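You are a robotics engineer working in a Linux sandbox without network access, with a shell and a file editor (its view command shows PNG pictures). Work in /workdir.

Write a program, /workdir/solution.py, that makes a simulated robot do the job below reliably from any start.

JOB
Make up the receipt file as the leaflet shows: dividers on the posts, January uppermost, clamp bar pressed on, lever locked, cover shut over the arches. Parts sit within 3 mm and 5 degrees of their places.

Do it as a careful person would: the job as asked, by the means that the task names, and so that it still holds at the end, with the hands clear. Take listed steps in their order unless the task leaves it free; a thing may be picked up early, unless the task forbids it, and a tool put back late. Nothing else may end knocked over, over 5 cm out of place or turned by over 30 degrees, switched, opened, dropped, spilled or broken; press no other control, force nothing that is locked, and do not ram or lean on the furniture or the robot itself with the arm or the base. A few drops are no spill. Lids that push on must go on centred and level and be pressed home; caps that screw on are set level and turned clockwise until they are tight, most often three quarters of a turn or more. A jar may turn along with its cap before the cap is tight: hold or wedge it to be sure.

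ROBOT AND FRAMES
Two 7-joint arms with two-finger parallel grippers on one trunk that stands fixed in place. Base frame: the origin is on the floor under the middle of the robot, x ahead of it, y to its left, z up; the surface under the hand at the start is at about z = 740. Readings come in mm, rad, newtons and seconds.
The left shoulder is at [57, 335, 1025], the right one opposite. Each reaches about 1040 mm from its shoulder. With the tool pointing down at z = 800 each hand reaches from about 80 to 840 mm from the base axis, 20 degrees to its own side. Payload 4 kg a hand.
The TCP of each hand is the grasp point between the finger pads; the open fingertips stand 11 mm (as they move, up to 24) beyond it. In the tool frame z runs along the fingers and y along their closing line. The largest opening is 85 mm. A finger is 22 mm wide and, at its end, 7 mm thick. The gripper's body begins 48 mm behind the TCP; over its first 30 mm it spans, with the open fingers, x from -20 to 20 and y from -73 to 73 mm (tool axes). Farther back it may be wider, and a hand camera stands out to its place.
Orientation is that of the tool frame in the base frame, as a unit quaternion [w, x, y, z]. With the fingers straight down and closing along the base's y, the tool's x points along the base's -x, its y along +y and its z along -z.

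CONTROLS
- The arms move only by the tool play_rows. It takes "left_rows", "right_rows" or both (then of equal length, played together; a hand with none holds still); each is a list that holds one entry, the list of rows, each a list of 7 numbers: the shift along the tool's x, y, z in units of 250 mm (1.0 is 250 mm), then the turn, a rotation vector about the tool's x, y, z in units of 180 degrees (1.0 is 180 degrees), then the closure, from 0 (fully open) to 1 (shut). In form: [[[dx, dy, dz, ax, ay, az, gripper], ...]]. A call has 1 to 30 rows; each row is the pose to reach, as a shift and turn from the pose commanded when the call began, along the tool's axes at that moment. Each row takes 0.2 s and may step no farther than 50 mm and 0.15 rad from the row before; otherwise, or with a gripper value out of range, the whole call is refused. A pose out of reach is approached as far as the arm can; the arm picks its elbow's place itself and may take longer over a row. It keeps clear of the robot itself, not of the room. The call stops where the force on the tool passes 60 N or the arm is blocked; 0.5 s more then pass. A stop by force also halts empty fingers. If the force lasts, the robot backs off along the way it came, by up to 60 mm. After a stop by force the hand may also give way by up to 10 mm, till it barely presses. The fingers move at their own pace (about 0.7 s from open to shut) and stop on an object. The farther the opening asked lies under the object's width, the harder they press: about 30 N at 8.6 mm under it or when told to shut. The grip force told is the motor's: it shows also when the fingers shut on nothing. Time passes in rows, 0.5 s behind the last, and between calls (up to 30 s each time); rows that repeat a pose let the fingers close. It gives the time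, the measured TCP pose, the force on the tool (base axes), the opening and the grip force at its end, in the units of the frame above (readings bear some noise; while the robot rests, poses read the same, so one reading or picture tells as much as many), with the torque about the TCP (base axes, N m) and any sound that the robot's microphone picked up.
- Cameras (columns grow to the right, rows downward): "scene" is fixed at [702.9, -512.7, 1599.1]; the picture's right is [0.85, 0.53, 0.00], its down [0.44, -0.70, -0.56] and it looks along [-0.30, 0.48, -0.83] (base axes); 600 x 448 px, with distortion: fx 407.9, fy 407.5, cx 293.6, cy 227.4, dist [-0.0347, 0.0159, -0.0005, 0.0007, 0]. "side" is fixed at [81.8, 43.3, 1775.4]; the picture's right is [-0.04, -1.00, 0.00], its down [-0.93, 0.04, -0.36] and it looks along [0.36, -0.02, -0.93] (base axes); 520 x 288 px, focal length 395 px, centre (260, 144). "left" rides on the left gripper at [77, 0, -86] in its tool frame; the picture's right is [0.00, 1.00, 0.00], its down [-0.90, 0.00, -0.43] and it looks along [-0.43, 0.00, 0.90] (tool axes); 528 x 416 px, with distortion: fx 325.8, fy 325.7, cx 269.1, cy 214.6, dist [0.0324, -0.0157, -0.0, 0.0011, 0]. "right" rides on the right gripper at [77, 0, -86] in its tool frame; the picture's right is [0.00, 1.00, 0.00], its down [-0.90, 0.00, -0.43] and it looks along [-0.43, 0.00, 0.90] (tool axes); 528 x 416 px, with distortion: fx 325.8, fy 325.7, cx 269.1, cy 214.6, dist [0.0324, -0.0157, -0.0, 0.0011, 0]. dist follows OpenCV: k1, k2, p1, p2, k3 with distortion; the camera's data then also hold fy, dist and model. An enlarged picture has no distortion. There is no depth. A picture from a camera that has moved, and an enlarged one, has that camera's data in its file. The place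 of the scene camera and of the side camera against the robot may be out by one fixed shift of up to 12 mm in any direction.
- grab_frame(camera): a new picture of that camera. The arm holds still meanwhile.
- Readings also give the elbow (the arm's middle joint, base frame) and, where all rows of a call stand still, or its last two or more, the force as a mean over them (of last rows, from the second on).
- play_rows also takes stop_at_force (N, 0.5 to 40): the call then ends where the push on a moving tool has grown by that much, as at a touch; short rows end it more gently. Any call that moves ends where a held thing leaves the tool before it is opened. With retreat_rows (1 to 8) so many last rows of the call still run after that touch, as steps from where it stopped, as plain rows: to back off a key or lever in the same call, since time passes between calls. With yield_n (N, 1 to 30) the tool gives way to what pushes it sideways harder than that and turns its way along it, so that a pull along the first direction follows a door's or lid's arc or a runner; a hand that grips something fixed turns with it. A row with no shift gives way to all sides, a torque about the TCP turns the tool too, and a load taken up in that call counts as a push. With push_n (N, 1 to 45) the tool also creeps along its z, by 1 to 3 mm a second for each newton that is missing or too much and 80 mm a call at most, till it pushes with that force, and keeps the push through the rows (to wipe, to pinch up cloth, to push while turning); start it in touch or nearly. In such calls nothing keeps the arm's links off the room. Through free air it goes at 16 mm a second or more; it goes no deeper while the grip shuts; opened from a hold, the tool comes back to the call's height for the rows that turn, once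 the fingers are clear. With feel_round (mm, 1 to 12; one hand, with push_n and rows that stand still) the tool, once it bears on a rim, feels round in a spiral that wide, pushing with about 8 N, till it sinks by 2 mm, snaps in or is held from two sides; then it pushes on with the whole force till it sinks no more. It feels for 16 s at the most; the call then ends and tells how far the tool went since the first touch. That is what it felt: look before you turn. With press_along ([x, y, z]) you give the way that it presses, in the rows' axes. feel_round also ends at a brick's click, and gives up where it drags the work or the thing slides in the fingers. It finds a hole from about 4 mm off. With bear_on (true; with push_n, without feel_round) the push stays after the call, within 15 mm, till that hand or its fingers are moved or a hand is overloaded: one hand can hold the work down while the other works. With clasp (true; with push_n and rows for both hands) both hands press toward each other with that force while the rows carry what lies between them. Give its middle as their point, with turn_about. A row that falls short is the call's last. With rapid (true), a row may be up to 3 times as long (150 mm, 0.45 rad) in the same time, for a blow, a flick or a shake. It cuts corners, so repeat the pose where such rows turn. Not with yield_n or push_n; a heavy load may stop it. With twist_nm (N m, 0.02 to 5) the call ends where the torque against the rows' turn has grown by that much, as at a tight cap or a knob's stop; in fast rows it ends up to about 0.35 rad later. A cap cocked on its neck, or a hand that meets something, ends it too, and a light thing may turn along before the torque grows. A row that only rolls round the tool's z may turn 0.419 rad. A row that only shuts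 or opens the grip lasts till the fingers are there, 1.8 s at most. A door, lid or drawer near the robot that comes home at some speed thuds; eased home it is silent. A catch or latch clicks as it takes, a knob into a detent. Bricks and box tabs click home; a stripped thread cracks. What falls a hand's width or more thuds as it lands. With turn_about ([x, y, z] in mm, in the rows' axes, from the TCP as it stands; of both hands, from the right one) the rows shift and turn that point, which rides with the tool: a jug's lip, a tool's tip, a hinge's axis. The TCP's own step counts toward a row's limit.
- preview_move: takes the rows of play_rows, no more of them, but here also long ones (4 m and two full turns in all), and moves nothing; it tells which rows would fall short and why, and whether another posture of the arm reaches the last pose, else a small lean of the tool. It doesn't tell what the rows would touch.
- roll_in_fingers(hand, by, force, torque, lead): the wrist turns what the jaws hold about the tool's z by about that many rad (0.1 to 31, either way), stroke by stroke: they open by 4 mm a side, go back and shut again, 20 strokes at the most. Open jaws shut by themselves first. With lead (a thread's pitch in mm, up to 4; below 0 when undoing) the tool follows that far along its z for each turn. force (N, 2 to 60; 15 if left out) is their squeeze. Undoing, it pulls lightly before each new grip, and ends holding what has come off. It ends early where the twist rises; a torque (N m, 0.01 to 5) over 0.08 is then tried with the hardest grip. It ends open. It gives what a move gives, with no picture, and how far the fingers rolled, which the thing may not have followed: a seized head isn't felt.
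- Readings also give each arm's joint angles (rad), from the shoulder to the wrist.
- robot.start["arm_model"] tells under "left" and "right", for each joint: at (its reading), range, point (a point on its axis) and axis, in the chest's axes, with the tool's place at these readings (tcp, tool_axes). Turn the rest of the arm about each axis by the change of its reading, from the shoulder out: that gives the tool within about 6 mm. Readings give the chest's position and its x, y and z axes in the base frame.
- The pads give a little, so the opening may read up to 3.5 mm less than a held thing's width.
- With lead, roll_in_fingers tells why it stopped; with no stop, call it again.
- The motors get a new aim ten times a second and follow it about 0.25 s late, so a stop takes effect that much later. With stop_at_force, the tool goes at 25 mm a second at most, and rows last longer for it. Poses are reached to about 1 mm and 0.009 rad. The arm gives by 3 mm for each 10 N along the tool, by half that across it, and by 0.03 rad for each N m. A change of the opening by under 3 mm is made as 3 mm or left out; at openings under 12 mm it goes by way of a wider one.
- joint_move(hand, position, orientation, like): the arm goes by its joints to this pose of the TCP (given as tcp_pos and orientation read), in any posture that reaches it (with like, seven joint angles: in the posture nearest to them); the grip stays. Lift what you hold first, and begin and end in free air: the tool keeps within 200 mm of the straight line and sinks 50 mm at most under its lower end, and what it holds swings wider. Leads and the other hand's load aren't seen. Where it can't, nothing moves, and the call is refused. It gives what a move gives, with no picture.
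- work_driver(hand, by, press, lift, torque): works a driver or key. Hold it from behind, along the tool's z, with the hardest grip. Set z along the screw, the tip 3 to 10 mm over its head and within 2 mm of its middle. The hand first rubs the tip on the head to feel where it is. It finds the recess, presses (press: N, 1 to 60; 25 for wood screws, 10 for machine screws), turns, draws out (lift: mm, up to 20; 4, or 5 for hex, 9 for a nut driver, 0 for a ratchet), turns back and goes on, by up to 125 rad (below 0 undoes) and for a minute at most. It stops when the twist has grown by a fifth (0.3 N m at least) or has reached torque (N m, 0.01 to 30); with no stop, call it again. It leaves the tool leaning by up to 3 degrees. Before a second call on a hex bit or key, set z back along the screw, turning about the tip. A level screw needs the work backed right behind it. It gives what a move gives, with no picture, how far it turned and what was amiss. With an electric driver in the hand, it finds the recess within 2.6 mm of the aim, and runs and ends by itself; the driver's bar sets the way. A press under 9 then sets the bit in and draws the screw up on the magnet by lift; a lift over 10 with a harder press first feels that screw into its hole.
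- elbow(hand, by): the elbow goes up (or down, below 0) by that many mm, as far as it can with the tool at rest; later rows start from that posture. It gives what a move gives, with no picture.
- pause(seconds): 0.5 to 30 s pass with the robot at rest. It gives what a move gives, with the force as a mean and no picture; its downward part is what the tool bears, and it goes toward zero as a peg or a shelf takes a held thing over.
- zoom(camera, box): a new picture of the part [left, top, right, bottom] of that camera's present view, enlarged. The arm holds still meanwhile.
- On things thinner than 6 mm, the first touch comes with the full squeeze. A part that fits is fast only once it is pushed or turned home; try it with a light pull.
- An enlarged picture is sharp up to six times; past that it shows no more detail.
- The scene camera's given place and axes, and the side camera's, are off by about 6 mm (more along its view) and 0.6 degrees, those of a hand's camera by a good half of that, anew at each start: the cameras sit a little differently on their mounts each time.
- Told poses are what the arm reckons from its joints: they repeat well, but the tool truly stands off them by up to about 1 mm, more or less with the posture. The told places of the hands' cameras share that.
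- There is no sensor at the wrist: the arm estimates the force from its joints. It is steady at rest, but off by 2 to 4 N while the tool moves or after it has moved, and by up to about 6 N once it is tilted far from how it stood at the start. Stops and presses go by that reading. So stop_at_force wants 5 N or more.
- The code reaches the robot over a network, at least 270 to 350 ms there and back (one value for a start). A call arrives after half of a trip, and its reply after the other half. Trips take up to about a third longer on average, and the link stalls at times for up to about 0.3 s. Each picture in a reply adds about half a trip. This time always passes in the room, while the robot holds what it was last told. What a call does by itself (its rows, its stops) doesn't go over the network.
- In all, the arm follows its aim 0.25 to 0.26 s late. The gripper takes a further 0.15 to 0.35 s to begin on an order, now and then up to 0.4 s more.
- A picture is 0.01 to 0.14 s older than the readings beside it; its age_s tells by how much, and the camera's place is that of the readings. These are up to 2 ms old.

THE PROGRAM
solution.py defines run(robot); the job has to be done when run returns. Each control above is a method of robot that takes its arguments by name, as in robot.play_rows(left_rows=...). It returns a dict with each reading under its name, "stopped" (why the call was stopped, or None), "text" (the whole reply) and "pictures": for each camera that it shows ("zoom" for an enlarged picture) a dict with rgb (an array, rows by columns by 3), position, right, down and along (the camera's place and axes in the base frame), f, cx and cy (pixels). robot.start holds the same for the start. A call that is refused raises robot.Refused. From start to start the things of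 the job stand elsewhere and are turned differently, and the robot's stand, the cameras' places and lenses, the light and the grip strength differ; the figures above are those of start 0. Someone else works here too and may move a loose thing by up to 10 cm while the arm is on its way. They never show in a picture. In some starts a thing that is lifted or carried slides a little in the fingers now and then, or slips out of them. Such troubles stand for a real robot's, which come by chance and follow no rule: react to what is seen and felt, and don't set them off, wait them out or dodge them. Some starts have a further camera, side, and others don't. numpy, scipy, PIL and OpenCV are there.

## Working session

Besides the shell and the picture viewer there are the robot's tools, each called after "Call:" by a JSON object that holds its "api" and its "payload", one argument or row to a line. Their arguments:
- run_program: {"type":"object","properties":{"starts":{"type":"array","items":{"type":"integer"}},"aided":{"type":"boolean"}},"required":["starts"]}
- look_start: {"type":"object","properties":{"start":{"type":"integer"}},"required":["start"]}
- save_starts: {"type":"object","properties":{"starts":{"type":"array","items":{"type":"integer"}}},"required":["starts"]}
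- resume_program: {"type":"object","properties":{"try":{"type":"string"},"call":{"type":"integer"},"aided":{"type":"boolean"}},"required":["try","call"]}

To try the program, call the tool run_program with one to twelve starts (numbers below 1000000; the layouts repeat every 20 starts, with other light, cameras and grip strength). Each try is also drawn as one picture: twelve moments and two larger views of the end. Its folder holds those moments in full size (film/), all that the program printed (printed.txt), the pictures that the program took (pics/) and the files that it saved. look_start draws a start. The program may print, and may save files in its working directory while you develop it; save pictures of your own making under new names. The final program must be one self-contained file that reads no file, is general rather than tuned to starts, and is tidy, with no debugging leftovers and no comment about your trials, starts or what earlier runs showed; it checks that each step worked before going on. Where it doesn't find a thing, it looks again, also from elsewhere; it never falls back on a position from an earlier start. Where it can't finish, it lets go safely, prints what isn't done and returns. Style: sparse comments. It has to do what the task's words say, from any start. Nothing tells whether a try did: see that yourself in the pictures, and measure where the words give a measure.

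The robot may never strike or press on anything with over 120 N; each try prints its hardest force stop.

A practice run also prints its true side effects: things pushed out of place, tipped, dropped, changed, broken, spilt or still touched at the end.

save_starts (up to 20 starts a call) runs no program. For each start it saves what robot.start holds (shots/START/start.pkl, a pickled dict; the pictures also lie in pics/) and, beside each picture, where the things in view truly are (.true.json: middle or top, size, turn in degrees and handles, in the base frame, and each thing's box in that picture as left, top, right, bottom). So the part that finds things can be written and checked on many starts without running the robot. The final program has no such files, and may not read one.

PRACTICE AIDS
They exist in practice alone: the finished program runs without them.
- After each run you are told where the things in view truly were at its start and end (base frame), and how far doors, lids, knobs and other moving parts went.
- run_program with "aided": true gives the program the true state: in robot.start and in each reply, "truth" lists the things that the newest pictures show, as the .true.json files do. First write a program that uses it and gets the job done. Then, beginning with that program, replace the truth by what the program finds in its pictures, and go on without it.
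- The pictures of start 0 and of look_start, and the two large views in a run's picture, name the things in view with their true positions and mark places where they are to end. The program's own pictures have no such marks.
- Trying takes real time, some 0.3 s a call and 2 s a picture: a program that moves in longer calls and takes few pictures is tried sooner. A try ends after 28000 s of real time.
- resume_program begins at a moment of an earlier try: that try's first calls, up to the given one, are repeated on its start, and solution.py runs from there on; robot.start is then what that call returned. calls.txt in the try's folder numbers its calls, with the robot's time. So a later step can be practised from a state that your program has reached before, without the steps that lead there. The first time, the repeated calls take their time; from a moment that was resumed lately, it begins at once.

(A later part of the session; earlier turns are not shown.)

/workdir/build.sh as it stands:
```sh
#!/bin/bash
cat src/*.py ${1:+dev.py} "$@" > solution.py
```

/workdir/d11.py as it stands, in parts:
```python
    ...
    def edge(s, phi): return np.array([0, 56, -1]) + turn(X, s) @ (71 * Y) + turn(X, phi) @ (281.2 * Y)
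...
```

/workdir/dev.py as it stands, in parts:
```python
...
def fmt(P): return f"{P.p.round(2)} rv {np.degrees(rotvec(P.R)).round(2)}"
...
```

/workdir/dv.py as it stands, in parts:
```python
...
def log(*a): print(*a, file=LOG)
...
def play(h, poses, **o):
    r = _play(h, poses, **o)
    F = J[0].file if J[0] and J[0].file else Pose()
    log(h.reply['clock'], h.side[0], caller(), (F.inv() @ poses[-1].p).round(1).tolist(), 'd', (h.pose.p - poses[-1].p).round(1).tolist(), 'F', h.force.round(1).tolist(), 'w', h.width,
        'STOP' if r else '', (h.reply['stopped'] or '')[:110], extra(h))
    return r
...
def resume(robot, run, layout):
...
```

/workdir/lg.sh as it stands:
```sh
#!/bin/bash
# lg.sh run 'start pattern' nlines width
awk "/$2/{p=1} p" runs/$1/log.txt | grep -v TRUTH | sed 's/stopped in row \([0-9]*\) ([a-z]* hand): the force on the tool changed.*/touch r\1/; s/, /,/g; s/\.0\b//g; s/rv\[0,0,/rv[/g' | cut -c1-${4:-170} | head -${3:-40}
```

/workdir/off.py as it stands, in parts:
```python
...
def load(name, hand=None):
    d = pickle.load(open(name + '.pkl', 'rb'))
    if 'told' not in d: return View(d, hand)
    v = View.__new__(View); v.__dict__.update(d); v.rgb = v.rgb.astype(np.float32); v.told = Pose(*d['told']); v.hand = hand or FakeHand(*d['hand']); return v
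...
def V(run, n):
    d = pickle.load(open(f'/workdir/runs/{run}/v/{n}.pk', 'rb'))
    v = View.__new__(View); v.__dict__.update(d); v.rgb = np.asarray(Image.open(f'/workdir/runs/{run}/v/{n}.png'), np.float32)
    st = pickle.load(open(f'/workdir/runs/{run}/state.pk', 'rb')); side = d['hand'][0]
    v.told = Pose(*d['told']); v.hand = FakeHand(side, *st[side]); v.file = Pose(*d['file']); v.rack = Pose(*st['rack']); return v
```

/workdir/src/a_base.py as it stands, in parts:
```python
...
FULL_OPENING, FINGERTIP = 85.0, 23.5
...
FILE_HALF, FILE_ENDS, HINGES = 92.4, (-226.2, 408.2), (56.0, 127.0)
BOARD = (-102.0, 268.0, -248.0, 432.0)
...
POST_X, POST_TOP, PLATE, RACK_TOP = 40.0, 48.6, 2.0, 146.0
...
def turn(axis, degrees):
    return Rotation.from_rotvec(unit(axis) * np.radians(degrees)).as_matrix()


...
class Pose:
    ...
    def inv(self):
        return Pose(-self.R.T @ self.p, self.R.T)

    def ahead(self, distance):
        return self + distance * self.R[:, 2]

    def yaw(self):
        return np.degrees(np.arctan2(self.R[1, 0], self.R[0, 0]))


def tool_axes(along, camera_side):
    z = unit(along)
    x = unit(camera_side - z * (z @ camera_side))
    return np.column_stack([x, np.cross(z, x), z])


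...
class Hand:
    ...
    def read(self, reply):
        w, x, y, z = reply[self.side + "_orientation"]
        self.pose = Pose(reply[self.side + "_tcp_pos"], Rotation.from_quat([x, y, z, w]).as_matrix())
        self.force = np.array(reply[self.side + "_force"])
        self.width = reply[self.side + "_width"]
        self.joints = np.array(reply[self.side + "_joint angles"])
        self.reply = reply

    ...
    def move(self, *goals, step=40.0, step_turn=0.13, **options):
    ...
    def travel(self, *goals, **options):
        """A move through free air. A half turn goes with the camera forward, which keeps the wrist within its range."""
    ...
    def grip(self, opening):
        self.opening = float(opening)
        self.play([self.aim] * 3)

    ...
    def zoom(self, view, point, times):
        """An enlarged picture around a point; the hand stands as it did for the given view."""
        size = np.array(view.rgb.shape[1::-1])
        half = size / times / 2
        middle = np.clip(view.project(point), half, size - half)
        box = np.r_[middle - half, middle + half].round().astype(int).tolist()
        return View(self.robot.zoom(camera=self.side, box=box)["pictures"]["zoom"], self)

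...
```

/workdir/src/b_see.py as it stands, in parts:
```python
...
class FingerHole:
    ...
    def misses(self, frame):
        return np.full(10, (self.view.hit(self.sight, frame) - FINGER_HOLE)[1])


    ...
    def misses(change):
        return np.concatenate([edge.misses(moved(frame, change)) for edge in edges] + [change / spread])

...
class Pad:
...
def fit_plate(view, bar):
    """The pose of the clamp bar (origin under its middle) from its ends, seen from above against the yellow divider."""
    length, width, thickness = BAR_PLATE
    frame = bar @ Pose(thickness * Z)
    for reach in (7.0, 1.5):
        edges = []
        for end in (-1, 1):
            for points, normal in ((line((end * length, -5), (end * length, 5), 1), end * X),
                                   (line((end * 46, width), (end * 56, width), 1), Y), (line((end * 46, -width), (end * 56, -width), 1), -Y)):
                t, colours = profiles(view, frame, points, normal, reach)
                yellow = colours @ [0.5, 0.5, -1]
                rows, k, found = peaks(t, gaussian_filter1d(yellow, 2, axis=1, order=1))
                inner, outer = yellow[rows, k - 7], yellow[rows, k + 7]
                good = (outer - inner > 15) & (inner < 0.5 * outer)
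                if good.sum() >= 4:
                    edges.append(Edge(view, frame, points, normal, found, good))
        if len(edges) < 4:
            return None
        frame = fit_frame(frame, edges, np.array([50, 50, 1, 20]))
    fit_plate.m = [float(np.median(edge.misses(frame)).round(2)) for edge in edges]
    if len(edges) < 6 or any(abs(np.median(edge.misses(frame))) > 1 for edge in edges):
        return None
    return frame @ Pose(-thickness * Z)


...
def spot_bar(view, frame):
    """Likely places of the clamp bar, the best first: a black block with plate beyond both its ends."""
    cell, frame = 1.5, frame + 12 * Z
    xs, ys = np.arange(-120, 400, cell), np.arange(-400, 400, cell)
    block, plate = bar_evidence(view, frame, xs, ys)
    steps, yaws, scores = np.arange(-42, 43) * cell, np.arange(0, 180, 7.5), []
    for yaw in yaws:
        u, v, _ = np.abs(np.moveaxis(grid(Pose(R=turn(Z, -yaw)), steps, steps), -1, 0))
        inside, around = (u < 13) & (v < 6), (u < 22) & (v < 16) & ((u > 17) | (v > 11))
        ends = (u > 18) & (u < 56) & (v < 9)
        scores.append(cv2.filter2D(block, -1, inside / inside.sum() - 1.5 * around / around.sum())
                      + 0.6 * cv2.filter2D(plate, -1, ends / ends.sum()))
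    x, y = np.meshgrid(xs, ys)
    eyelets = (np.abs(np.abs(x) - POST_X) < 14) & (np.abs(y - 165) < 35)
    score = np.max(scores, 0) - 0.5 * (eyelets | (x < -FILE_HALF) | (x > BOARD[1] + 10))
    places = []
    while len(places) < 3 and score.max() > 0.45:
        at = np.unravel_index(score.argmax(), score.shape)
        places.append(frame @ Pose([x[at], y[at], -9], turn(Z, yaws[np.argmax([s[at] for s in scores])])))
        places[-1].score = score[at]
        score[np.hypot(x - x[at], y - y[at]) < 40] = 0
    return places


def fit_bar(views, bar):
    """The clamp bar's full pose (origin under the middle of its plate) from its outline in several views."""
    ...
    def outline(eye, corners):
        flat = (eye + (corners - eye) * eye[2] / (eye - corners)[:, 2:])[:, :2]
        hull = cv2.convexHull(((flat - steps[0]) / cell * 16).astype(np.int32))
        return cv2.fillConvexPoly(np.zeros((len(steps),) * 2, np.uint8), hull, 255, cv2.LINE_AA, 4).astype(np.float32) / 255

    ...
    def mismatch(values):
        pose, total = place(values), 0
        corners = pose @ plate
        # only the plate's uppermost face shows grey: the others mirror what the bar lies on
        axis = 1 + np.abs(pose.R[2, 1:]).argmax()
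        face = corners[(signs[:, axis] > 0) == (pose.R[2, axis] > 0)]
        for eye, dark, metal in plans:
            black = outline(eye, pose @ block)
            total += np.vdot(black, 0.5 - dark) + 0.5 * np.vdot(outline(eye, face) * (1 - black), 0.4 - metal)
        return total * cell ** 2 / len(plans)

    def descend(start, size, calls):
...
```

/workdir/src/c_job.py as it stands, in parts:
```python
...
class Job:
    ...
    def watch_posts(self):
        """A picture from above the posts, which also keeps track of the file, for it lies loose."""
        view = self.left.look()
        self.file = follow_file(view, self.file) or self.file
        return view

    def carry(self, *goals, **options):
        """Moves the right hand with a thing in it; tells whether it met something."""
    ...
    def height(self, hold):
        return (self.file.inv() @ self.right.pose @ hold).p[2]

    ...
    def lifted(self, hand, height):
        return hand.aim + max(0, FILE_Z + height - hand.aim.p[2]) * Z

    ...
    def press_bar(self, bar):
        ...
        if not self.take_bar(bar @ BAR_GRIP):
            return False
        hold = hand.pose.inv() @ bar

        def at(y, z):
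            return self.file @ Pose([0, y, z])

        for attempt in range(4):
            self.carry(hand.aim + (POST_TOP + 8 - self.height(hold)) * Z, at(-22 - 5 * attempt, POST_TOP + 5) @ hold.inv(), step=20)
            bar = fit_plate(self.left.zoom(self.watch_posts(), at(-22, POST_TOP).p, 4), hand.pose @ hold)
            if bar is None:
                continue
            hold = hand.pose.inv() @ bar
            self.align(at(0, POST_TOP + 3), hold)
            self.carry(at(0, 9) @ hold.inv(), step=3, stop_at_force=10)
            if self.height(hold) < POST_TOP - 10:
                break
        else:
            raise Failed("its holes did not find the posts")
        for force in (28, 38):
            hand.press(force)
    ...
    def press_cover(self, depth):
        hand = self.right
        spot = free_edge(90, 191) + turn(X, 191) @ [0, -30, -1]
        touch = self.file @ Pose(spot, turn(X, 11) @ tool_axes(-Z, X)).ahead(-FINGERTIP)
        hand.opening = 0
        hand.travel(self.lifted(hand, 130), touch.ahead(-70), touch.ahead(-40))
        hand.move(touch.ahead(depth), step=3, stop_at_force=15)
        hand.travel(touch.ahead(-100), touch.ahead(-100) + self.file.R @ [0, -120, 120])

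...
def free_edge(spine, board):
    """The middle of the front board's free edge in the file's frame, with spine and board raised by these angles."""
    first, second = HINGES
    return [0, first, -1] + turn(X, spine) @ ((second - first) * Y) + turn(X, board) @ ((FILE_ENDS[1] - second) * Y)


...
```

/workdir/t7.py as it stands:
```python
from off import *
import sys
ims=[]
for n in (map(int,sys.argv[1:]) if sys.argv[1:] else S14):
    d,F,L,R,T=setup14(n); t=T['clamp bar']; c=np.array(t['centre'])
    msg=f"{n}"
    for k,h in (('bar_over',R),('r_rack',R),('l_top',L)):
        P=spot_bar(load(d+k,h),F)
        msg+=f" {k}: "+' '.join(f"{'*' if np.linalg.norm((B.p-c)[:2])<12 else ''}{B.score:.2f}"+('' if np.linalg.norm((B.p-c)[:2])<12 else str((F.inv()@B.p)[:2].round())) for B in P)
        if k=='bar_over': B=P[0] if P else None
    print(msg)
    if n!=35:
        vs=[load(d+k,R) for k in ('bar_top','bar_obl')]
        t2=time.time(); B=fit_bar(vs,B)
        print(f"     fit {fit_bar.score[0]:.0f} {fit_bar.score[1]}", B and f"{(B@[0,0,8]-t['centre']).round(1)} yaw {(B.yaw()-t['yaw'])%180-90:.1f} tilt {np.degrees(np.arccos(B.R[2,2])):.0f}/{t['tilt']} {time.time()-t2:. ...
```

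```bash
cd /workdir; python3 - <<'E'
import re
s=open('src/b_see.py').read()
s=s.replace("good = (outer - inner > 15) & (inner < 0.5 * outer)","good = (outer - inner > 12) & (inner < 0.75 * outer)")
s=s.replace("if len(edges) < 6 or any(abs(np.median(edge.misses(frame))) > 1 for edge in edges):","if len(edges) < 5 or any(abs(np.median(edge.misses(frame))) > 1 for edge in edges):")
s=s.replace("""            black = outline(eye, pose @ block)
""","""            black = outline(eye, pose @ block)
            if (eye - pose.p) @ pose.R[:, 2] < 0:
                black *= 1 - outline(eye, corners)
""")
s=s.replace("""    eyelets = (np.abs(np.abs(x) - POST_X) < 14) & (np.abs(y - 165) < 35)
    score = np.max(scores, 0) - 0.5 * (eyelets | (x < -FILE_HALF) | (x > BOARD[1] + 10))
""","""    eyelets = (np.abs(np.abs(x) - POST_X) < 14) & (np.abs(y - 165) < 35)
    mechanism = (np.abs(x) < 65) & (y > 8) & (y < 75)
    score = (np.max(scores, 0) - 0.5 * (eyelets | (x < -FILE_HALF) | (x > BOARD[1] + 10))) * ~mechanism
""")
open('src/b_see.py','w').write(s)
E
cat > t11.py <<'E'
from off import *
import re,sys,glob
for f in sorted(glob.glob('runs/0[3-9]*/log.txt'))+['runs/027_start4/log.txt','runs/029_start8/log.txt']:
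    run=f.split('/')[1]
    for l in open(f):
        m=re.match(r'\s+fit_bar v \[([\d, ]+)\] (\[.*?\]) rv(\[.*?\]) -> (.*)',l)
        if m and 'b' in sys.argv[1]:
            vs=[V(run,int(n)) for n in m[1].split(',')]; F=vs[0].file
            B=fit_bar(vs,F@Pose(eval(m[2]),Rotation.from_rotvec(np.radians(eval(m[3]))).as_matrix()))
            print(run,B and ((B@[0,0,8]).round(1), round(B.yaw()%180), round(np.degrees(np.arccos(B.R[2,2]))), round(np.degrees(np.arcsin(B.R[2,0])))),fit_bar.score,'| was',m[4][-36:].strip())
        m=re.match(r'\s+fit_plate v \[(\d+)\] (\[.*?\]) rv(\[.*?\]) -> (.*)',l)
        if m and 'p' in sys.argv[1] and '030' in run:
            v=V(run,int(m[1])); F=v.file
            B=fit_plate(v,F@Pose(eval(m[2]),Rotation.from_rotvec(np.radians(eval(m[3]))).as_matrix()))
            if m[4].startswith('None') or B is None: print(run,m[2],B and fmt(F.inv()@B),fit_plate.m)
E
python3 t11.py bp; python3 t7.py | grep fit
```

```text
030_start41 (array([ 582.8, -220.5,  754.9]), 54, 2, 0) (-355, [-44, -355, -355, -355, -120]) | was -355, [-8, -355, -355, -355, -115])
030_start42 (array([ 545.8, -186.4,  755.1]), 27, 4, -1) (-360, [-59, -358, -359, -360, -83]) | was -360, [-43, -358, -359, -360, -76])
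030_start42 [0.1, -22.1, 53.5] [  2.23 -22.03  53.66] rv [ 0.    0.   -0.52] [-0.0, 0.15, 0.08, 0.09, 0.08]
030_start43 (array([ 559.1, -193.3,  763.3]), 52, 13, 10) (-358, [-137, -357, -358, -357, -164]) | was 58, [-129, -357, -358, -357, -193])
030_start43 [1.1, -22.0, 54.0] [  3.13 -22.16  53.95] rv [0.   0.   0.01] [-0.0, -0.1, -0.07, 0.04, 0.03]
030_start43 [0.5, -27.1, 53.7] [  2.85 -27.08  53.72] rv [ 0.1   0.1  -0.01] [-0.01, 0.02, 0.03, -0.0, -0.0]
030_start43 [0.9, -32.3, 53.5] [  2.96 -32.26  53.48] rv [0.1  0.1  0.02] [0.01, -0.05, -0.03, 0.05, 0.05]
030_start43 [0.3, -36.5, 53.4] [  2.59 -36.58  53.35] rv [ 0.1   0.1  -0.04] [0.0, 0.01, -0.01, -0.04, -0.04]
030_start45 (array([ 585.1, -271.2,  764.9]), 86, 1, 0) (-391, [-53, -391, -388, -391, -131]) | was 391, [-33, -391, -388, -391, -152])
030_start47 (array([ 634.9, -100. ,  756.6]), 166, 2, 1) (-444, [-104, -442, -443, -443, -136]) | was 44, [-106, -442, -443, -443, -154])
030_start47 [-0.7, -21.2, 53.9] [ -0.81 -21.44  52.49] rv [-0.2   0.1   0.24] [-0.05, 0.37, 0.37, -0.05, 0.14, 0.12]
030_start47 [0.3, -26.6, 53.8] [  0.06 -26.86  52.44] rv [-0.1   0.1   0.28] [-0.05, 0.45, 0.31, -0.05, 0.17, 0.13]
030_start47 [0.0, -31.3, 54.3] [ -0.23 -31.54  52.73] rv [-0.2   0.1   0.39] [-0.04, 0.52, 0.14, -0.04, 0.16, 0.11]
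030_start47 [-0.2, -36.4, 53.7] [ -0.6  -36.62  52.42] rv [-0.2   0.1   0.29] [-0.03, 0.55, 0.15, -0.03, 0.07, 0.05]
030_start48 (array([ 555.6, -176.2,  757.4]), 77, 120, -5) (-191, [35, 55, 113, -84, -191]) | was None (-64, [67, 55, 113, -26, -63])
030_start48 (array([334.7, -82.3, 719.9]), 0, 170, -7) (-210, [-206, -96, -95, -95, -18]) | was 2.9] (-99, [16, -96, -95, -95, 44])
030_start49 (array([ 602.6, -228. ,  754.3]), 162, 4, 1) (-390, [-110, -389, -389, -389, -126]) | was 390, [-74, -389, -389, -389, -148])
030_start50 (array([ 554.3, -245.3,  760.5]), 148, 10, 4) (-410, [-164, -409, -409, -410, -173]) | was 10, [-160, -409, -409, -410, -202])
030_start55 (array([474.1,  58.5, 757.7]), 76, 3, 0) (-395, [-163, -395, -395, -383, -131]) | was 95, [-133, -395, -395, -383, -184])
030_start57 (array([ 647.9, -212. ,  755.1]), 7, 2, 0) (-330, [-92, -328, -330, -330, -37]) | was -330, [-96, -328, -330, -330, -28])
027_start4 (array([ 599.1, -221.2,  753. ]), 20, 113, 0) (-183, [-20, 25, -50, -142, -173]) | was 210938), [15, 26, -50, -143, -133])
027_start4 (array([ 591.8, -216.2,  752.6]), 19, 114, 0) (-175, [-16, 35, -45, -101, -170]) | was 289062), [18, 33, -45, -101, -125])
     fit -444 [-141, -439, -444, -444, -210] [ 0.2 -0.3 -3.3] yaw 0.2 tilt 2/0 0.5s
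     fit -473 [-112, -469, -473, -459, -226] [ 0.5  1.1 -3. ] yaw -1.1 tilt 9/11 0.5s
     fit -235 [-61, -66, -56, -235, -233] [-0.6  2.2 -2.2] yaw -0.0 tilt 109/96 0.5s
     fit -439 [-111, -430, -439, -439, -167] [-0.2 -0.4 -1.6] yaw -0.5 tilt 2/0 0.5s
     fit -402 [-54, -402, -401, -401, -154] [-0.1  0.2 -2.3] yaw -0.5 tilt 1/0 0.5s
     fit -472 [-469, -471, -472, -470, -267] [-1.5  0.7 -2.1] yaw 3.8 tilt 32/37 0.4s
     fit -434 [-186, -431, -431, -434, -177] [ 1.   1.1 -1.5] yaw 0.8 tilt 7/9 0.5s
     fit -446 [-146, -445, -446, -446, -199] [ 0.1 -0.4 -2.3] yaw 0.1 tilt 7/7 0.5s
     fit -406 [-167, -406, -405, -397, -101] [-0.9  0.9 -2.3] yaw 0.1 tilt 3/0 0.5s
     fit -513 [-160, -512, -513, -512, -194] [ 0.8  0.3 -1.5] yaw 0.9 tilt 14/14 0.4s
     fit -499 [-139, -494, -499, -499, -195] [ 0.6  1.  -1.4] yaw 1.0 tilt 8/9 0.5s
```

```bash
cd /workdir; for n in 41 42; do ./lg.sh 030_start$n "fold_cover" 22 150; done; grep -h -E "press_cover.*(STOP|heard)|cover_is_shut" runs/030_*/log.txt | sed 's/stopped in row \([0-9]*\) ([a-z]* hand): the force on the tool changed/touch r\1/' | cut -c1-220
```

```text
363.9 r fold_cover:1042 [1.1,-107.9,74.1] d [-1.1,-0.3,-8] F [-2,-1.3,0.6] w 0 STOP  
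368.9 r fold_cover:1044 [0,77,314.8] d [0.1,1.2,-0.4] F [-1,0.8,2.3] w 43.7   
371.1 r fold_cover:1045 [0,81.7,285.1] d [0.5,0.6,-0.5] F [-0.9,-0.6,1.1] w 43.7   
373.2 r fold_cover:1046 [0,81.7,285.1] d [0.6,0.6,-0.2] F [-0.9,-1,1.2] w 2.3   
379.9 r fold_cover:1051 [0,-223.8,145] d [0.4,0.6,-0.3] F [-0.7,-1.3,1.8] w 2.7   
381.2 r fold_cover:1054 [0,-222,151.7] d [0.6,0,0.1] F [-3.2,-1.5,1.7] w 16   
386.3 r fold_cover:1055 [0,-230.1,49.6] d [-0.3,0.3,0.3] F [-0.8,-0.4,0.5] w 16   
388.5 r fold_cover:1056 [0,-255.1,49.6] d [0.1,0.4,0.2] F [-1.6,-1.2,1.3] w 16   
392.1 r press_cover:1064 [0,-202.9,85.4] d [-0.3,0.6,0.1] F [-1.9,-2,0.2] w 0   
396.1 r press_cover:1065 [0,-194.7,43.2] d [0.2,0.3,0] F [-1.1,-1.1,1.4] w 0   
398.7 r press_cover:1066 [0,-334.3,264.3] d [0.4,0.2,0.8] F [-2,0.5,0.6] w 0   
402.2 l shut_cover:1007 [-20,22.5,289.2] d [0.5,0.3,0.7] F [0.1,-0.9,-1] w 85   
   cover_is_shut v [61] -> True  (np.float64(1),np.float64(1))
DONE shut_cover
374.1 r fold_cover:1042 [0.3,-108.6,74.1] d [-0.6,0.5,-7.4] F [-0.5,-1.3,-2.1] w 0 STOP  
379.1 r fold_cover:1044 [0,77,314.8] d [-0.6,0.6,-0.1] F [-0.7,-1.3,-0.4] w 44.1   
381.3 r fold_cover:1045 [0,81.7,285.1] d [0.4,0.6,-0.1] F [-1,-1.3,0.3] w 44.1   
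383.3 r fold_cover:1046 [0,81.7,285.1] d [-0.3,0.6,0.1] F [-1.5,-0.9,-0.3] w 2.8   
389.9 r fold_cover:1051 [0,-223.8,145] d [-0.6,0.2,0.4] F [-0.6,1,-1.4] w 2.8   
391.3 r fold_cover:1054 [0,-222,151.7] d [0,0.3,0.6] F [-1.2,-1.3,-2.1] w 16.1   
396.4 r fold_cover:1055 [-0,-230.1,49.6] d [-0.4,-0.3,0.2] F [-2.1,-0.9,0.5] w 16.1   
398.5 r fold_cover:1056 [0,-255.1,49.6] d [0.1,0,0.7] F [-1.3,1.3,-1.6] w 16.1   
402.1 r press_cover:1064 [0,-202.9,85.4] d [-0.6,0.4,0.8] F [-0.5,-0.6,-0.6] w 0   
406.1 r press_cover:1065 [0,-194.7,43.2] d [-0.2,-0.4,0.7] F [0,-0.9,1.7] w 0   
408.7 r press_cover:1066 [0,-334.3,264.3] d [-0.6,0.7,1.1] F [0.1,0.4,-1.8] w 0   
412.3 l shut_cover:1007 [-20,22.5,289.2] d [-0.5,-0.7,-1.2] F [0.1,-0.3,-1.8] w 85   
   cover_is_shut v [63] -> True  (np.float64(1),np.float64(1))
DONE shut_cover
   cover_is_shut v [61] -> True  (np.float64(1.0), np.float64(1.0))
   cover_is_shut v [63] -> True  (np.float64(1.0), np.float64(1.0))
   cover_is_shut v [61] -> True  (np.float64(1.0), np.float64(1.0))
   cover_is_shut v [61] -> True  (np.float64(1.0), np.float64(1.0))
   cover_is_shut v [61] -> True  (np.float64(1.0), np.float64(1.0))
   cover_is_shut v [62] -> True  (np.float64(1.0), np.float64(1.0))
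   cover_is_shut v [62] -> True  (np.float64(1.0), np.float64(1.0))
```

```bash
cd /workdir; python3 - <<'E'
import json,glob
seen=set()
for f in sorted(glob.glob('shots/0/pics/*.true.json')):
    T=json.load(open(f)); T=T if isinstance(T,list) else T.get('things',T)
    for t in T:
        if t['name'] not in seen and ('receipt' in t['name'] or 'yellow' in t['name'] or 'bar' in t['name']): seen.add(t['name']); print(t)
E
grep -h "TRUTH shut_cover" runs/*/log.txt | cut -c1-900 | head -5; ls runs/030_start41/film; cat runs/030_start41/printed.txt
```

```text
{'name': 'yellow divider', 'centre': [579.0, 170.0, 822.0], 'size': [222.0, 148.0, 1.0], 'yaw': -90.0, 'tilt': 91, 'foot_top_z': [748.0, 896.0], 'box': [-4, 229, 205, 260]}
{'name': 'clamp bar', 'centre': [513.0, -116.0, 756.0], 'size': [15.0, 118.0, 16.0], 'yaw': 168.0, 'tilt': 0, 'foot_top_z': [748.0, 764.0]}
{'name': 'receipt file lever', 'centre': [383.0, -6.0, 812.0], 'handles': [[365.0, -14.0, 857.0]], 'moves': 'turns', 'axis': [0.0, 1.0, 0.0], 'pivot': [401.0, -7.0, 766.0], 'now': 68.0, 'shut_open': [0.0, 68.0]}
{'name': 'receipt file front board', 'centre': [382.0, 248.0, 749.0], 'handles': [[382.0, 383.0, 749.0]], 'moves': 'turns', 'axis': [1.0, 0.0, 0.0], 'pivot': [382.0, 105.0, 749.0], 'now': -0.0, 'shut_open': [101.0, 0.0], 'box': [0, -2, 335, 79]}
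{'name': 'receipt file', 'centre': [382.0, -107.0, 774.0], 'size': [281.0, 185.0, 53.0], 'yaw': -90.0, 'tilt': 0, 'foot_top_z': [748.0, 801.0]}
{'name': 'receipt file arches', 'centre': [382.0, 23.0, 787.0], 'moves': 'turns', 'axis': [-1.0, 0.0, 0.0], 'pivot': [382.0, 21.0, 754.0], 'now': 24.0, 'shut_open': [0.0, 25.0]}
{'name': 'receipt file leaflet', 'centre': [787.0, -186.0, 873.0], 'size': [420.0, 193.0, 265.0], 'yaw': -89.0, 'tilt': 0, 'foot_top_z': [740.0, 1005.0], 'box': [-4, 312, 50, 379]}
{'name': 'receipt file lower eyelet spring', 'centre': [380.0, 144.0, 750.0], 'moves': 'slides', 'axis': [-1.0, 0.0, 0.0], 'now': -0.0, 'shut_open': [0.0, 2.0], 'box': [45, 6, 52, 9]}
{'name': 'receipt file spine', 'centre': [386.0, 70.0, 749.0], 'handles': [[293.0, 70.0, 749.0]], 'moves': 'turns', 'axis': [1.0, 0.0, 0.0], 'pivot': [382.0, 34.0, 749.0], 'now': 0.0, 'shut_open': [90.0, 0.0], 'box': [-4, -2, 23, 78]}
TRUTH shut_cover purple [385.0, -122.0, 752.0] -89.0 0; blue [383.0, -122.0, 753.0] -90.0 0; green [383.0, -121.0, 754.0] -89.0 0; pink [385.0, -121.0, 755.0] -89.0 0; orange [384.0, -122.0, 756.0] -90.0 0; yellow [385.0, -122.0, 757.0] -90.0 0; clamp bar [383.0, -21.0, 768.0] 91.0 0; rf [383.0, -106.0, 774.0] -90.0 0; rf lever -0.0; rf arches -0.0; rf spine 0.0; rf front board 98.7; filing board [465.0, 70.0, 758.0] -90.0 0
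TRUTH shut_cover purple [430.0, -172.0, 752.0] -91.0 0; blue [429.0, -172.0, 753.0] -91.0 0; green [429.0, -172.0, 754.0] -92.0 0; pink [429.0, -172.0, 755.0] -92.0 0; orange [430.0, -171.0, 756.0] -91.0 0; yellow [431.0, -171.0, 757.0] -91.0 0; clamp bar [433.0, -72.0, 768.0] 90.0 0; rf arches -0.0; rf spine 90.7; rf lever -0.0; rf front board 102.3; rf [433.0, -157.0, 774.0] -90.0 0; filing board [515.0, 20.0, 758.0] -90.0 0
TRUTH shut_cover purple [379.0, -323.0, 752.0] -91.0 0; blue [379.0, -323.0, 753.0] -91.0 0; green [378.0, -322.0, 754.0] -92.0 0; pink [377.0, -322.0, 755.0] -92.0 0; orange [380.0, -323.0, 756.0] -91.0 0; yellow [378.0, -323.0, 757.0] -91.0 0; clamp bar [382.0, -223.0, 768.0] 90.0 0; rf arches -0.0; rf spine 91.2; rf lever -0.0; rf front board 101.7; rf [381.0, -308.0, 774.0] -90.0 0; filing board [465.0, -130.0, 758.0] -90.0 0
00_0s.png
01_24s.png
02_41s.png
03_67s.png
04_95s.png
05_117s.png
06_146s.png
07_172s.png
08_215s.png
09_271s.png
10_324s.png
11_403s.png
The file is made up and shut.
```

```bash
cd /workdir; python3 - <<'E'
import re,glob,numpy as np
for f in sorted(glob.glob('runs/0*/log.txt')):
    L=open(f).read().split('\n'); out=[]
    for i,l in enumerate(L):
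        m=re.match(r'\s+spot_sheet v \[\d+\] (\w+) (\[.*?\]) rv(\[.*?\]) ->',l)
        if m:
            m2=re.search(r'-> (\[.*?\]) rv(\[.*?\])',L[i+1])
            out.append(f"{(np.array(eval(m2[1]))-eval(m[2])).round().astype(int).tolist()}{eval(m2[2])[2]-eval(m[3])[2]:+.0f}".replace(' ','') if m2 else 'None')
    print(f[5:-8],*out)
E
./lg.sh 028_start15 "DONE file_divider blue" 24 210; cat r1.py
```

```text
025_start0 [0,1,-2]+0 [0,-1,-1]+0 [1,-1,-1]+0 [0,-1,-1]+0 [0,-1,-1]+0 [1,-1,-1]+0
025_start6 [2,-1,-1]-0 [2,-1,-1]-0 [0,-1,-2]+0 [1,0,-1]+0 None None None None
026_start0
027_start4 [-1,1,-1]+0 [0,-1,-1]+0 [0,-1,-2]+0 [0,-1,1]+0 [0,-1,-1]+0 [-1,-1,-1]+0
027_start6 [1,-1,-2]-0 [2,-1,-1]-0 [1,-1,-2]+0 [1,0,-2]-0 [0,-4,-2]+0 [1,-4,-2]+0
028_start15 [-10,-4,-2]+3 [1,-3,-1]+0
028_start8 [1,2,-1]+0 [1,0,-1]+0 [1,0,0]+0
029_start8
030_start41 [-2,1,-2]+0 [-1,-1,-1]+0 [-1,-1,-2]+0 [-1,-1,-2]+0 [-1,-1,-4]+0 [-1,-3,-1]+0
030_start42 [3,0,1]-0 [3,0,2]+0 [4,0,0]+0 [3,0,1]+0 [3,-2,1]+0 [3,-4,2]+0
030_start43 [0,1,-1]+0 [1,-1,-2]+0 [1,-1,-2]+0 [1,1,-1]+0 [1,-1,-2]+0 [0,-1,-1]+0
030_start45 [0,-1,-1]+0 [1,-1,-2]-0 [1,1,-2]-0 [0,0,0]+0 [0,0,0]+0 [1,-1,0]+0
030_start47 [1,-1,-2]+0 [1,0,-4]+0 [1,-2,-3]+0 [-8,-5,-1]+3 [1,-4,-2]+0 [1,-3,-2]+0
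030_start48 [-16,-4,-1]+5 [-7,-4,0]+2 [-1,-1,-2]+0 [-23,-10,1]+8 [-1,-1,-3]+0 [0,-3,-2]+0
030_start49 [0,-1,-2]+0 [0,-1,-1]+0 [-1,-1,-2]+0 [-1,-1,-2]+0 [-1,-1,-3]+0 [0,-3,-2]-0
030_start50 [1,1,-3]+0 [2,-1,-1]+0 [1,0,-4]+0 [2,-1,-1]+0 [1,-1,-1]+0 [1,-1,0]+0
030_start55 [2,1,-2]+0 [1,-1,-1]+0 [1,-1,-1]+0 [1,0,-1]+0 [1,-1,-2]+0 [1,-3,0]+0
030_start57 [-9,-3,-2]+3 [3,-1,-1]-0 [-10,-4,-1]+4 [2,1,-3]-0 [2,-1,-1]-0 [-9,-6,-1]+3
DONE file_divider blue
   find_divider v [6] green -> [173,333.1,146] rv[-0] 33.715816 
125.2 r draw_divider:747 [173,88.8,207.4] d [1,0.5,-1] F [-4.2,-0.8,0.7] w 11.8   
   find_divider v [25] green -> [172.6,333.1,146] rv[-0] 45.546543 
127.7 r draw_divider:752 [172.6,88.8,167.4] d [-0.5,0.4,-0.6] F [-1.4,1.4,0.4] w 11.8   
129 r draw_divider:753 [172.6,88.8,167.4] d [0.6,-0.8,0.2] F [-1.2,1.8,-0.3] w 11.8   
130.2 r draw_divider:753 [172.6,88.8,167.4] d [-0,0.2,-0.3] F [-1.2,1.7,-0.3] w 11.8   
133 r draw_divider:754 [172.6,131.1,152] d [-0.6,1,-0.5] F [-1.7,0.1,1.2] w 11.8   
135.2 r draw_divider:756 [172.6,131.1,152] d [-0.2,0.8,-0.3] F [-0.7,0.3,1.3] w 1.1   
136.8 r draw_divider:762 [172.6,131.1,192] d [-0.1,0.2,-0.7] F [-2.8,1.5,0.5] w 1.1   
142.3 r draw_divider:765 [79.7,-218.9,109.5] d [-0.3,1.6,-1.6] F [-3.1,3.6,1.6] w 0 STOP stopped in row 25 (right hand): the held thing left the tool; the commanded pose is now the measured one 
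143.7 r draw_divider:765 [79.4,-217.2,107.9] d [0.1,0,0] F [-2.5,3,1.8] w 0   
145.3 r file_divider:730 [79.4,-217.2,187.9] d [-0.2,0.2,0.2] F [-3,1.3,0.8] w 11.8   
149.2 r draw_divider:740 [185.8,156,264.7] d [-0.5,-0.1,0.1] F [-1.2,0.6,2.6] w 84.7   
   find_divider v [26] green -> None 2.4288893e-06 
151.3 r draw_divider:740 [185.8,156,264.7] d [-0.6,0,0.1] F [-1.1,0.7,2.4] w 84.7   
   find_divider v [27] green -> None 2.4288893e-06 
153.3 r draw_divider:740 [185.8,156,264.7] d [-0.6,0,0.1] F [-1.2,0.8,2.4] w 84.7   
   find_divider v [28] green -> None 2.4288893e-06 
EXC file_divider Failed('it could not be taken from the rack')
DONE file_divider green
156 r let_go:1072 [185.8,156,264.7] d [-0.5,0,0.1] F [-1.1,0.7,2.4] w 84.7   
157.2 l let_go:1072 [-19.9,19.7,289.2] d [0,0,0.1] F [2,1,1.4] w 85.1   

def run(robot):
    job = resume(robot, '028_start8', 8); hand = job.right; job.posts_view = job.watch_posts()
    def show(tag):
        s = job.see_sheet(None, 'green', job.file + 5 * Z); job.watch_posts()
        T = {t['name']: t for t in robot.grab_frame(camera='left')['truth']}
        print(tag, s and rel(s), rel(job.file), [(T[n]['centre'][:2], T[n]['yaw']) for n in ('purple divider', 'blue divider', 'green divider', 'receipt file')])
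    show('before')
    for dx, dy, deep in ((3.5, 0, 1.0), (5, 0, 1.0), (-5, 0, 2.0), (0, -2, 0.5)):
        touch = job.file @ Pose([40, -170, 4], tool_axes(turn(X, 20) @ -Z, -Y)).ahead(-FINGERTIP)
        hand.opening = 0
        hand.travel(job.lifted(hand, 80), touch + 40 * Z, touch + 9 * Z)
        hand.move(touch + -6 * Z, step=3, stop_at_force=5); f0 = hand.force
        hand.move(hand.aim + -deep * Z); f1 = hand.force
        hand.move(hand.aim + [dx, dy, 0], step=2); print(f0, f1, hand.force)
        hand.travel(hand.aim + 10 * Z, touch + [0, -60, 50])
        show(f'{dx} {dy} {deep}')
```

```bash
cd /workdir; python3 - <<'E'
s=open('src/c_job.py').read()
s=s.replace("""            self.carry(hand.aim + (POST_TOP + 8 - self.height(hold)) * Z, at(-22 - 5 * attempt, POST_TOP + 5) @ hold.inv(), step=20)
            bar = fit_plate(self.left.zoom(self.watch_posts(), at(-22, POST_TOP).p, 4), hand.pose @ hold)
            if bar is None:
                continue
""","""            shown = self.file @ Pose([-3, -22 - 5 * attempt, POST_TOP + 5])
            self.carry(hand.aim + (POST_TOP + 8 - self.height(hold)) * Z, shown @ hold.inv(), step=20)
            bar = fit_plate(self.left.zoom(self.watch_posts(), shown.p, 4), hand.pose @ hold)
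            if bar is None:
                continue
""")
open('src/c_job.py','w').write(s)
E
grep -n -E " 3(5[89]|6[0-9])\.[0-9]" runs/030_start41/calls.txt | cut -c1-140; tail -3 runs/030_start41/calls.txt | cut -c1-200; ./lg.sh 030_start41 "raise_front_board" 12 150
cat > r2.py <<'E'

def run(robot):
    job = resume(robot, '030_start41', 1); hand = job.right
    def tr(tag):
        T = {t['name']: t for t in robot.grab_frame(camera='scene')['truth']}
        print(tag, [T.get('receipt file ' + n, {}).get('now') for n in ('spine', 'front board', 'lower eyelet spring')], T['receipt file']['centre'], hand.force.round(1))
    def jaws(spine, board, tilt, side=0):
        axes = turn(X, tilt) @ tool_axes(-Z, X)
        return job.file @ Pose(free_edge(spine, board) - axes @ [0, side, FINGERTIP - 15], axes)
    tr('start')
    hand.opening = 44
    hand.move(jaws(0, 99, 9), step=10, stop_at_force=6)
    hand.grip(0); tr('pinched')
    hand.play([jaws(90 * min(1, 1.2 * k), 99 + 66 * k, 9 + 66 * k) for k in np.r_[np.linspace(0, 1, 29)[1:], 1]]); tr('steered')
    hand.opening = 16
    hand.move(jaws(90, 165, 75, 7), step=4); tr('opened')
    for a, b in ((165, 172), (172, 178), (178, 182), (182, 186)):
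        hand.play([jaws(90, board, 75, 7) for board in np.r_[np.linspace(a, b, 5)[1:], b]], stop_at_force=6); tr(b)
    hand.travel(hand.aim + job.file.R @ (-25 * Y), step=5); tr('out')
    job.press_cover(3); tr('pressed')
E
./build.sh dv.py r2.py
```

```text
192:192 359.2 s play_rows
193:193 362.3 s play_rows
194:194 363.9 s play_rows
195:195 368.9 s play_rows
204 398.7 s play_rows
205 402.2 s play_rows
206 402.5 s grab_frame
343.9 l raise_front_board:1024 [0,371.6,18.9] d [-0.7,0.6,1] F [-1,-0.5,-0.9] w 85   
346 l raise_front_board:1025 [0,371.6,6.9] d [-0.3,0.8,5.1] F [0.2,-0.9,-0.4] w 85 STOP touch r7
348.2 l raise_front_board:1027 [0,357.6,12.2] d [0.1,8.5,0.1] F [-1.1,0.6,-1.7] w 85 STOP touch r7
349.4 l raise_front_board:1029 [0,361.1,12.2] d [0.2,4.6,-0.2] F [-0.1,10.5,0] w 85.4   
359.2 l raise_front_board:1030 [0,43.9,288.8] d [1,-0,2.7] F [0,1.2,2.5] w 86.2   
362.3 l raise_front_board:1032 [0,330,340] d [1,1.3,-0.3] F [-1.5,-1.9,-0.9] w 85   
363.9 r fold_cover:1042 [1.1,-107.9,74.1] d [-1.1,-0.3,-8] F [-2,-1.3,0.6] w 0 STOP  
368.9 r fold_cover:1044 [0,77,314.8] d [0.1,1.2,-0.4] F [-1,0.8,2.3] w 43.7   
371.1 r fold_cover:1045 [0,81.7,285.1] d [0.5,0.6,-0.5] F [-0.9,-0.6,1.1] w 43.7   
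373.2 r fold_cover:1046 [0,81.7,285.1] d [0.6,0.6,-0.2] F [-0.9,-1,1.2] w 2.3   
379.9 r fold_cover:1051 [0,-223.8,145] d [0.4,0.6,-0.3] F [-0.7,-1.3,1.8] w 2.7   
381.2 r fold_cover:1054 [0,-222,151.7] d [0.6,0,0.1] F [-3.2,-1.5,1.7] w 16   
```

Call:
{"api": "resume_program", "payload": {
  "try": "030_start41",
  "call": 195,
  "aided": true
}}

```text
start 41: the program ran to its end; ended at 407 s after 23 calls; force stops 0; side effects: none; picture: runs/031_start41/film.png
truly, at the start (base frame, mm): purple divider middle [535.0, 180.0, 822.0], turned -90.0 degrees; blue divider middle [601.0, 90.0, 822.0], turned -90.0 degrees; green divider middle [557.0, 150.0, 822.0], turned -90.0 degrees; pink divider middle [623.0, 60.0, 822.0], turned -90.0 degrees; orange divider middle [513.0, 210.0, 822.0], turned -90.0 degrees; yellow divider middle [579.0, 120.0, 822.0], turned -90.0 degrees; clamp bar middle [583.0, -220.0, 756.0], turned -36.0 degrees; receipt file lever middle [383.0, -56.0, 812.0], turned to 68.0 degrees (shut 0.0, open 68.0); receipt file middle [382.0, -157.0, 774.0], turned -90.0 degrees; receipt file arches middle [382.0, -27.0, 787.0], turned to 24.0 degrees (shut 0.0, open 25.0); filing board middle [465.0, 20.0, 758.0], turned -90.0 degrees; receipt file front board middle [382.0, 198.0, 749.0], turned to -0.0 degrees (shut 101.0, open 0.0); receipt file leaflet middle [771.0, -261.0, 873.0], turned -92.0 degrees; receipt file spine middle [386.0, 20.0, 749.0], turned to 0.0 degrees (shut 90.0, open 0.0); receipt file upper eyelet spring middle [384.0, 95.0, 750.0], slid to 0.0 (shut 0.0, open 2.0); receipt file lower eyelet spring middle [380.0, 95.0, 750.0], slid to -0.0 (shut 0.0, open 2.0)
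truly, at the end (base frame, mm): purple divider middle [383.0, -173.0, 752.0], turned -90.0 degrees; blue divider middle [382.0, -170.0, 753.0], turned -90.0 degrees; green divider middle [382.0, -170.0, 754.0], turned -90.0 degrees; pink divider middle [383.0, -171.0, 755.0], turned -90.0 degrees; orange divider middle [382.0, -171.0, 756.0], turned -90.0 degrees; yellow divider middle [382.0, -171.0, 757.0], turned -90.0 degrees; clamp bar middle [383.0, -71.0, 768.0], turned -89.0 degrees; receipt file front board middle [383.0, -158.0, 787.0], turned to 100.2 degrees (shut 101.0, open 0.0); receipt file middle [383.0, -157.0, 774.0], turned -90.0 degrees; receipt file lower eyelet spring middle [381.0, -57.0, 810.0], slid to 0.0 (shut 0.0, open 2.0); receipt file upper eyelet spring middle [385.0, -57.0, 810.0], slid to -0.0 (shut 0.0, open 2.0); receipt file spine middle [386.0, -17.0, 784.0], turned to 92.9 degrees (shut 90.0, open 0.0); filing board middle [465.0, 20.0, 758.0], turned -90.0 degrees; receipt file arches middle [383.0, -40.0, 785.0], turned to -0.0 degrees (shut 0.0, open 25.0); receipt file leaflet middle [771.0, -261.0, 873.0], turned -92.0 degrees
truly, parts that move: receipt file lever turns from 0 (shut) to 68 (open) degrees: 68 at the start, -0 to 68 on the way, -0 at the end; receipt file arches turns from 0 (shut) to 25 (open) degrees: 24 at the start, -0 to 24 on the way, -0 at the end; receipt file front board turns from 101 (shut) to 0 (open) degrees: -0 at the start, -0 to 100.2 on the way, 100.2 at the end; receipt file spine turns from 90 (shut) to 0 (open) degrees: 0 at the start, 0 to 92.9 on the way, 92.9 at the end; receipt file upper eyelet spring slides from 0 (shut) to 2 (open) mm: 0 at the start, 0 to 0.1 on the way, -0 at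 the end; receipt file lower eyelet spring slides from 0 (shut) to 2 (open) mm: -0 at the start, -0 to 0.1 on the way, 0 at the end
start [0.0, 99.1, -0.0] [383.0, -157.0, 774.0] [-0.9  0.6  2.1]
pinched [0.0, 98.7, -0.0] [383.0, -157.0, 774.0] [-2.  -3.2  2.2]
steered [89.6, 75.2, 0.0] [383.0, -157.0, 774.0] [-2.6 -0.6  1.3]
opened [88.9, 75.9, -0.0] [383.0, -157.0, 774.0] [-1.4 -0.4 -0.7]
172 [88.5, 83.3, -0.0] [383.0, -157.0, 774.0] [-0.7 -0.8  2.3]
178 [88.1, 89.6, -0.0] [383.0, -157.0, 774.0] [-2.2 -1.2  1.2]
182 [88.1, 93.7, 0.0] [383.0, -157.0, 774.0] [-2.5 -1.4  0.6]
186 [88.4, 96.5, 0.1] [383.0, -157.0, 774.0] [-1.4 -0.6  1.3]
out [88.4, 96.5, 0.1] [383.0, -157.0, 774.0] [-2.4 -1.2  1.7]
pressed [92.9, 100.2, 0.0] [383.0, -157.0, 774.0] [-1.9  0.  -0.3]
```

```bash
cd /workdir; python3 - <<'E'
s=open('r2.py').read()
s=s.replace("job.press_cover(3); tr('pressed')","""spot = free_edge(90, 191) + turn(X, 191) @ [0, -30, -1]
    touch = job.file @ Pose(spot, turn(X, 11) @ tool_axes(-Z, X)).ahead(-FINGERTIP)
    hand.opening = 0
    hand.travel(job.lifted(hand, 130), touch.ahead(-70), touch.ahead(-30))
    for d in (-27, -24, -21, -18, -15, -12, -9, -6, -3, 0, 3):
        hand.move(touch.ahead(d), step=3, stop_at_force=15); tr(d)""")
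s=s.replace("tr('pinched')","").replace("tr('steered')","").replace("tr('opened')","").replace("; tr(b)","")
open('r2.py','w').write(s)
E
./build.sh dv.py r2.py
```

```text
(no output)
```

Call:
{"api": "resume_program", "payload": {
  "try": "030_start41",
  "call": 195,
  "aided": true
}}

```text
start 41: the program ran to its end; ended at 415 s after 35 calls; force stops 0; side effects: none; picture: runs/032_start41/film.png
truly, at the start (base frame, mm): purple divider middle [535.0, 180.0, 822.0], turned -90.0 degrees; blue divider middle [601.0, 90.0, 822.0], turned -90.0 degrees; green divider middle [557.0, 150.0, 822.0], turned -90.0 degrees; pink divider middle [623.0, 60.0, 822.0], turned -90.0 degrees; orange divider middle [513.0, 210.0, 822.0], turned -90.0 degrees; yellow divider middle [579.0, 120.0, 822.0], turned -90.0 degrees; clamp bar middle [583.0, -220.0, 756.0], turned -36.0 degrees; receipt file lever middle [383.0, -56.0, 812.0], turned to 68.0 degrees (shut 0.0, open 68.0); receipt file middle [382.0, -157.0, 774.0], turned -90.0 degrees; receipt file arches middle [382.0, -27.0, 787.0], turned to 24.0 degrees (shut 0.0, open 25.0); filing board middle [465.0, 20.0, 758.0], turned -90.0 degrees; receipt file front board middle [382.0, 198.0, 749.0], turned to -0.0 degrees (shut 101.0, open 0.0); receipt file leaflet middle [771.0, -261.0, 873.0], turned -92.0 degrees; receipt file spine middle [386.0, 20.0, 749.0], turned to 0.0 degrees (shut 90.0, open 0.0); receipt file upper eyelet spring middle [384.0, 95.0, 750.0], slid to 0.0 (shut 0.0, open 2.0); receipt file lower eyelet spring middle [380.0, 95.0, 750.0], slid to -0.0 (shut 0.0, open 2.0)
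truly, at the end (base frame, mm): purple divider middle [384.0, -173.0, 752.0], turned -90.0 degrees; blue divider middle [382.0, -170.0, 753.0], turned -90.0 degrees; pink divider middle [383.0, -171.0, 755.0], turned -90.0 degrees; orange divider middle [382.0, -171.0, 756.0], turned -90.0 degrees; yellow divider middle [382.0, -171.0, 757.0], turned -90.0 degrees; clamp bar middle [383.0, -72.0, 768.0], turned -89.0 degrees; receipt file front board middle [384.0, -158.0, 787.0], turned to 100.4 degrees (shut 101.0, open 0.0); receipt file middle [384.0, -157.0, 774.0], turned -90.0 degrees; receipt file lever middle [352.0, -56.0, 766.0], turned to -0.0 degrees (shut 0.0, open 68.0); receipt file arches middle [383.0, -40.0, 785.0], turned to -0.0 degrees (shut 0.0, open 25.0); receipt file spine middle [386.0, -17.0, 784.0], turned to 92.7 degrees (shut 90.0, open 0.0); filing board middle [465.0, 20.0, 758.0], turned -90.0 degrees; receipt file leaflet middle [771.0, -261.0, 873.0], turned -92.0 degrees
truly, parts that move: receipt file lever turns from 0 (shut) to 68 (open) degrees: 68 at the start, -0 to 68 on the way, -0 at the end; receipt file arches turns from 0 (shut) to 25 (open) degrees: 24 at the start, -0 to 24 on the way, -0 at the end; receipt file front board turns from 101 (shut) to 0 (open) degrees: -0 at the start, -0 to 100.4 on the way, 100.4 at the end; receipt file spine turns from 90 (shut) to 0 (open) degrees: 0 at the start, 0 to 92.7 on the way, 92.7 at the end; receipt file upper eyelet spring slides from 0 (shut) to 2 (open) mm: 0 at the start, 0 to 0 on the way, 0 at the end; receipt file lower eyelet spring slides from 0 (shut) to 2 (open) mm: -0 at the start, -0 to -0 on the way, -0 at the end
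start [0.0, 99.1, None] [383.0, -157.0, 774.0] [-0.9  0.6  2.1]
out [89.3, 95.9, None] [384.0, -157.0, 774.0] [-0.8 -0.6  2. ]
-27 [89.3, 95.9, None] [384.0, -157.0, 774.0] [-0.5 -0.6  0.5]
-24 [89.4, 96.2, None] [384.0, -157.0, 774.0] [-0.5 -0.6  1.3]
-21 [89.5, 96.9, None] [384.0, -157.0, 774.0] [-1.4 -1.8  2.1]
-18 [89.7, 97.4, None] [384.0, -157.0, 774.0] [-2.1 -0.1  1.6]
-15 [89.7, 98.0, None] [384.0, -157.0, 774.0] [-1.6 -0.8  0.9]
-12 [89.8, 98.6, None] [384.0, -157.0, 774.0] [-0.1 -0.2  0.7]
-9 [92.7, 100.4, None] [384.0, -157.0, 774.0] [-0.6 -1.1  0.2]
-6 [92.7, 100.4, None] [384.0, -157.0, 774.0] [ 0.2 -1.5  1.4]
-3 [92.7, 100.4, None] [384.0, -157.0, 774.0] [-2.8 -0.1  1. ]
0 [92.7, 100.4, None] [384.0, -157.0, 774.0] [-1.7 -1.1  0.8]
3 [92.7, 100.4, None] [384.0, -157.0, 774.0] [-2.2 -0.1  0.4]
```

```bash
cd /workdir; ./build.sh dv.py
```

```text
(no output)
```

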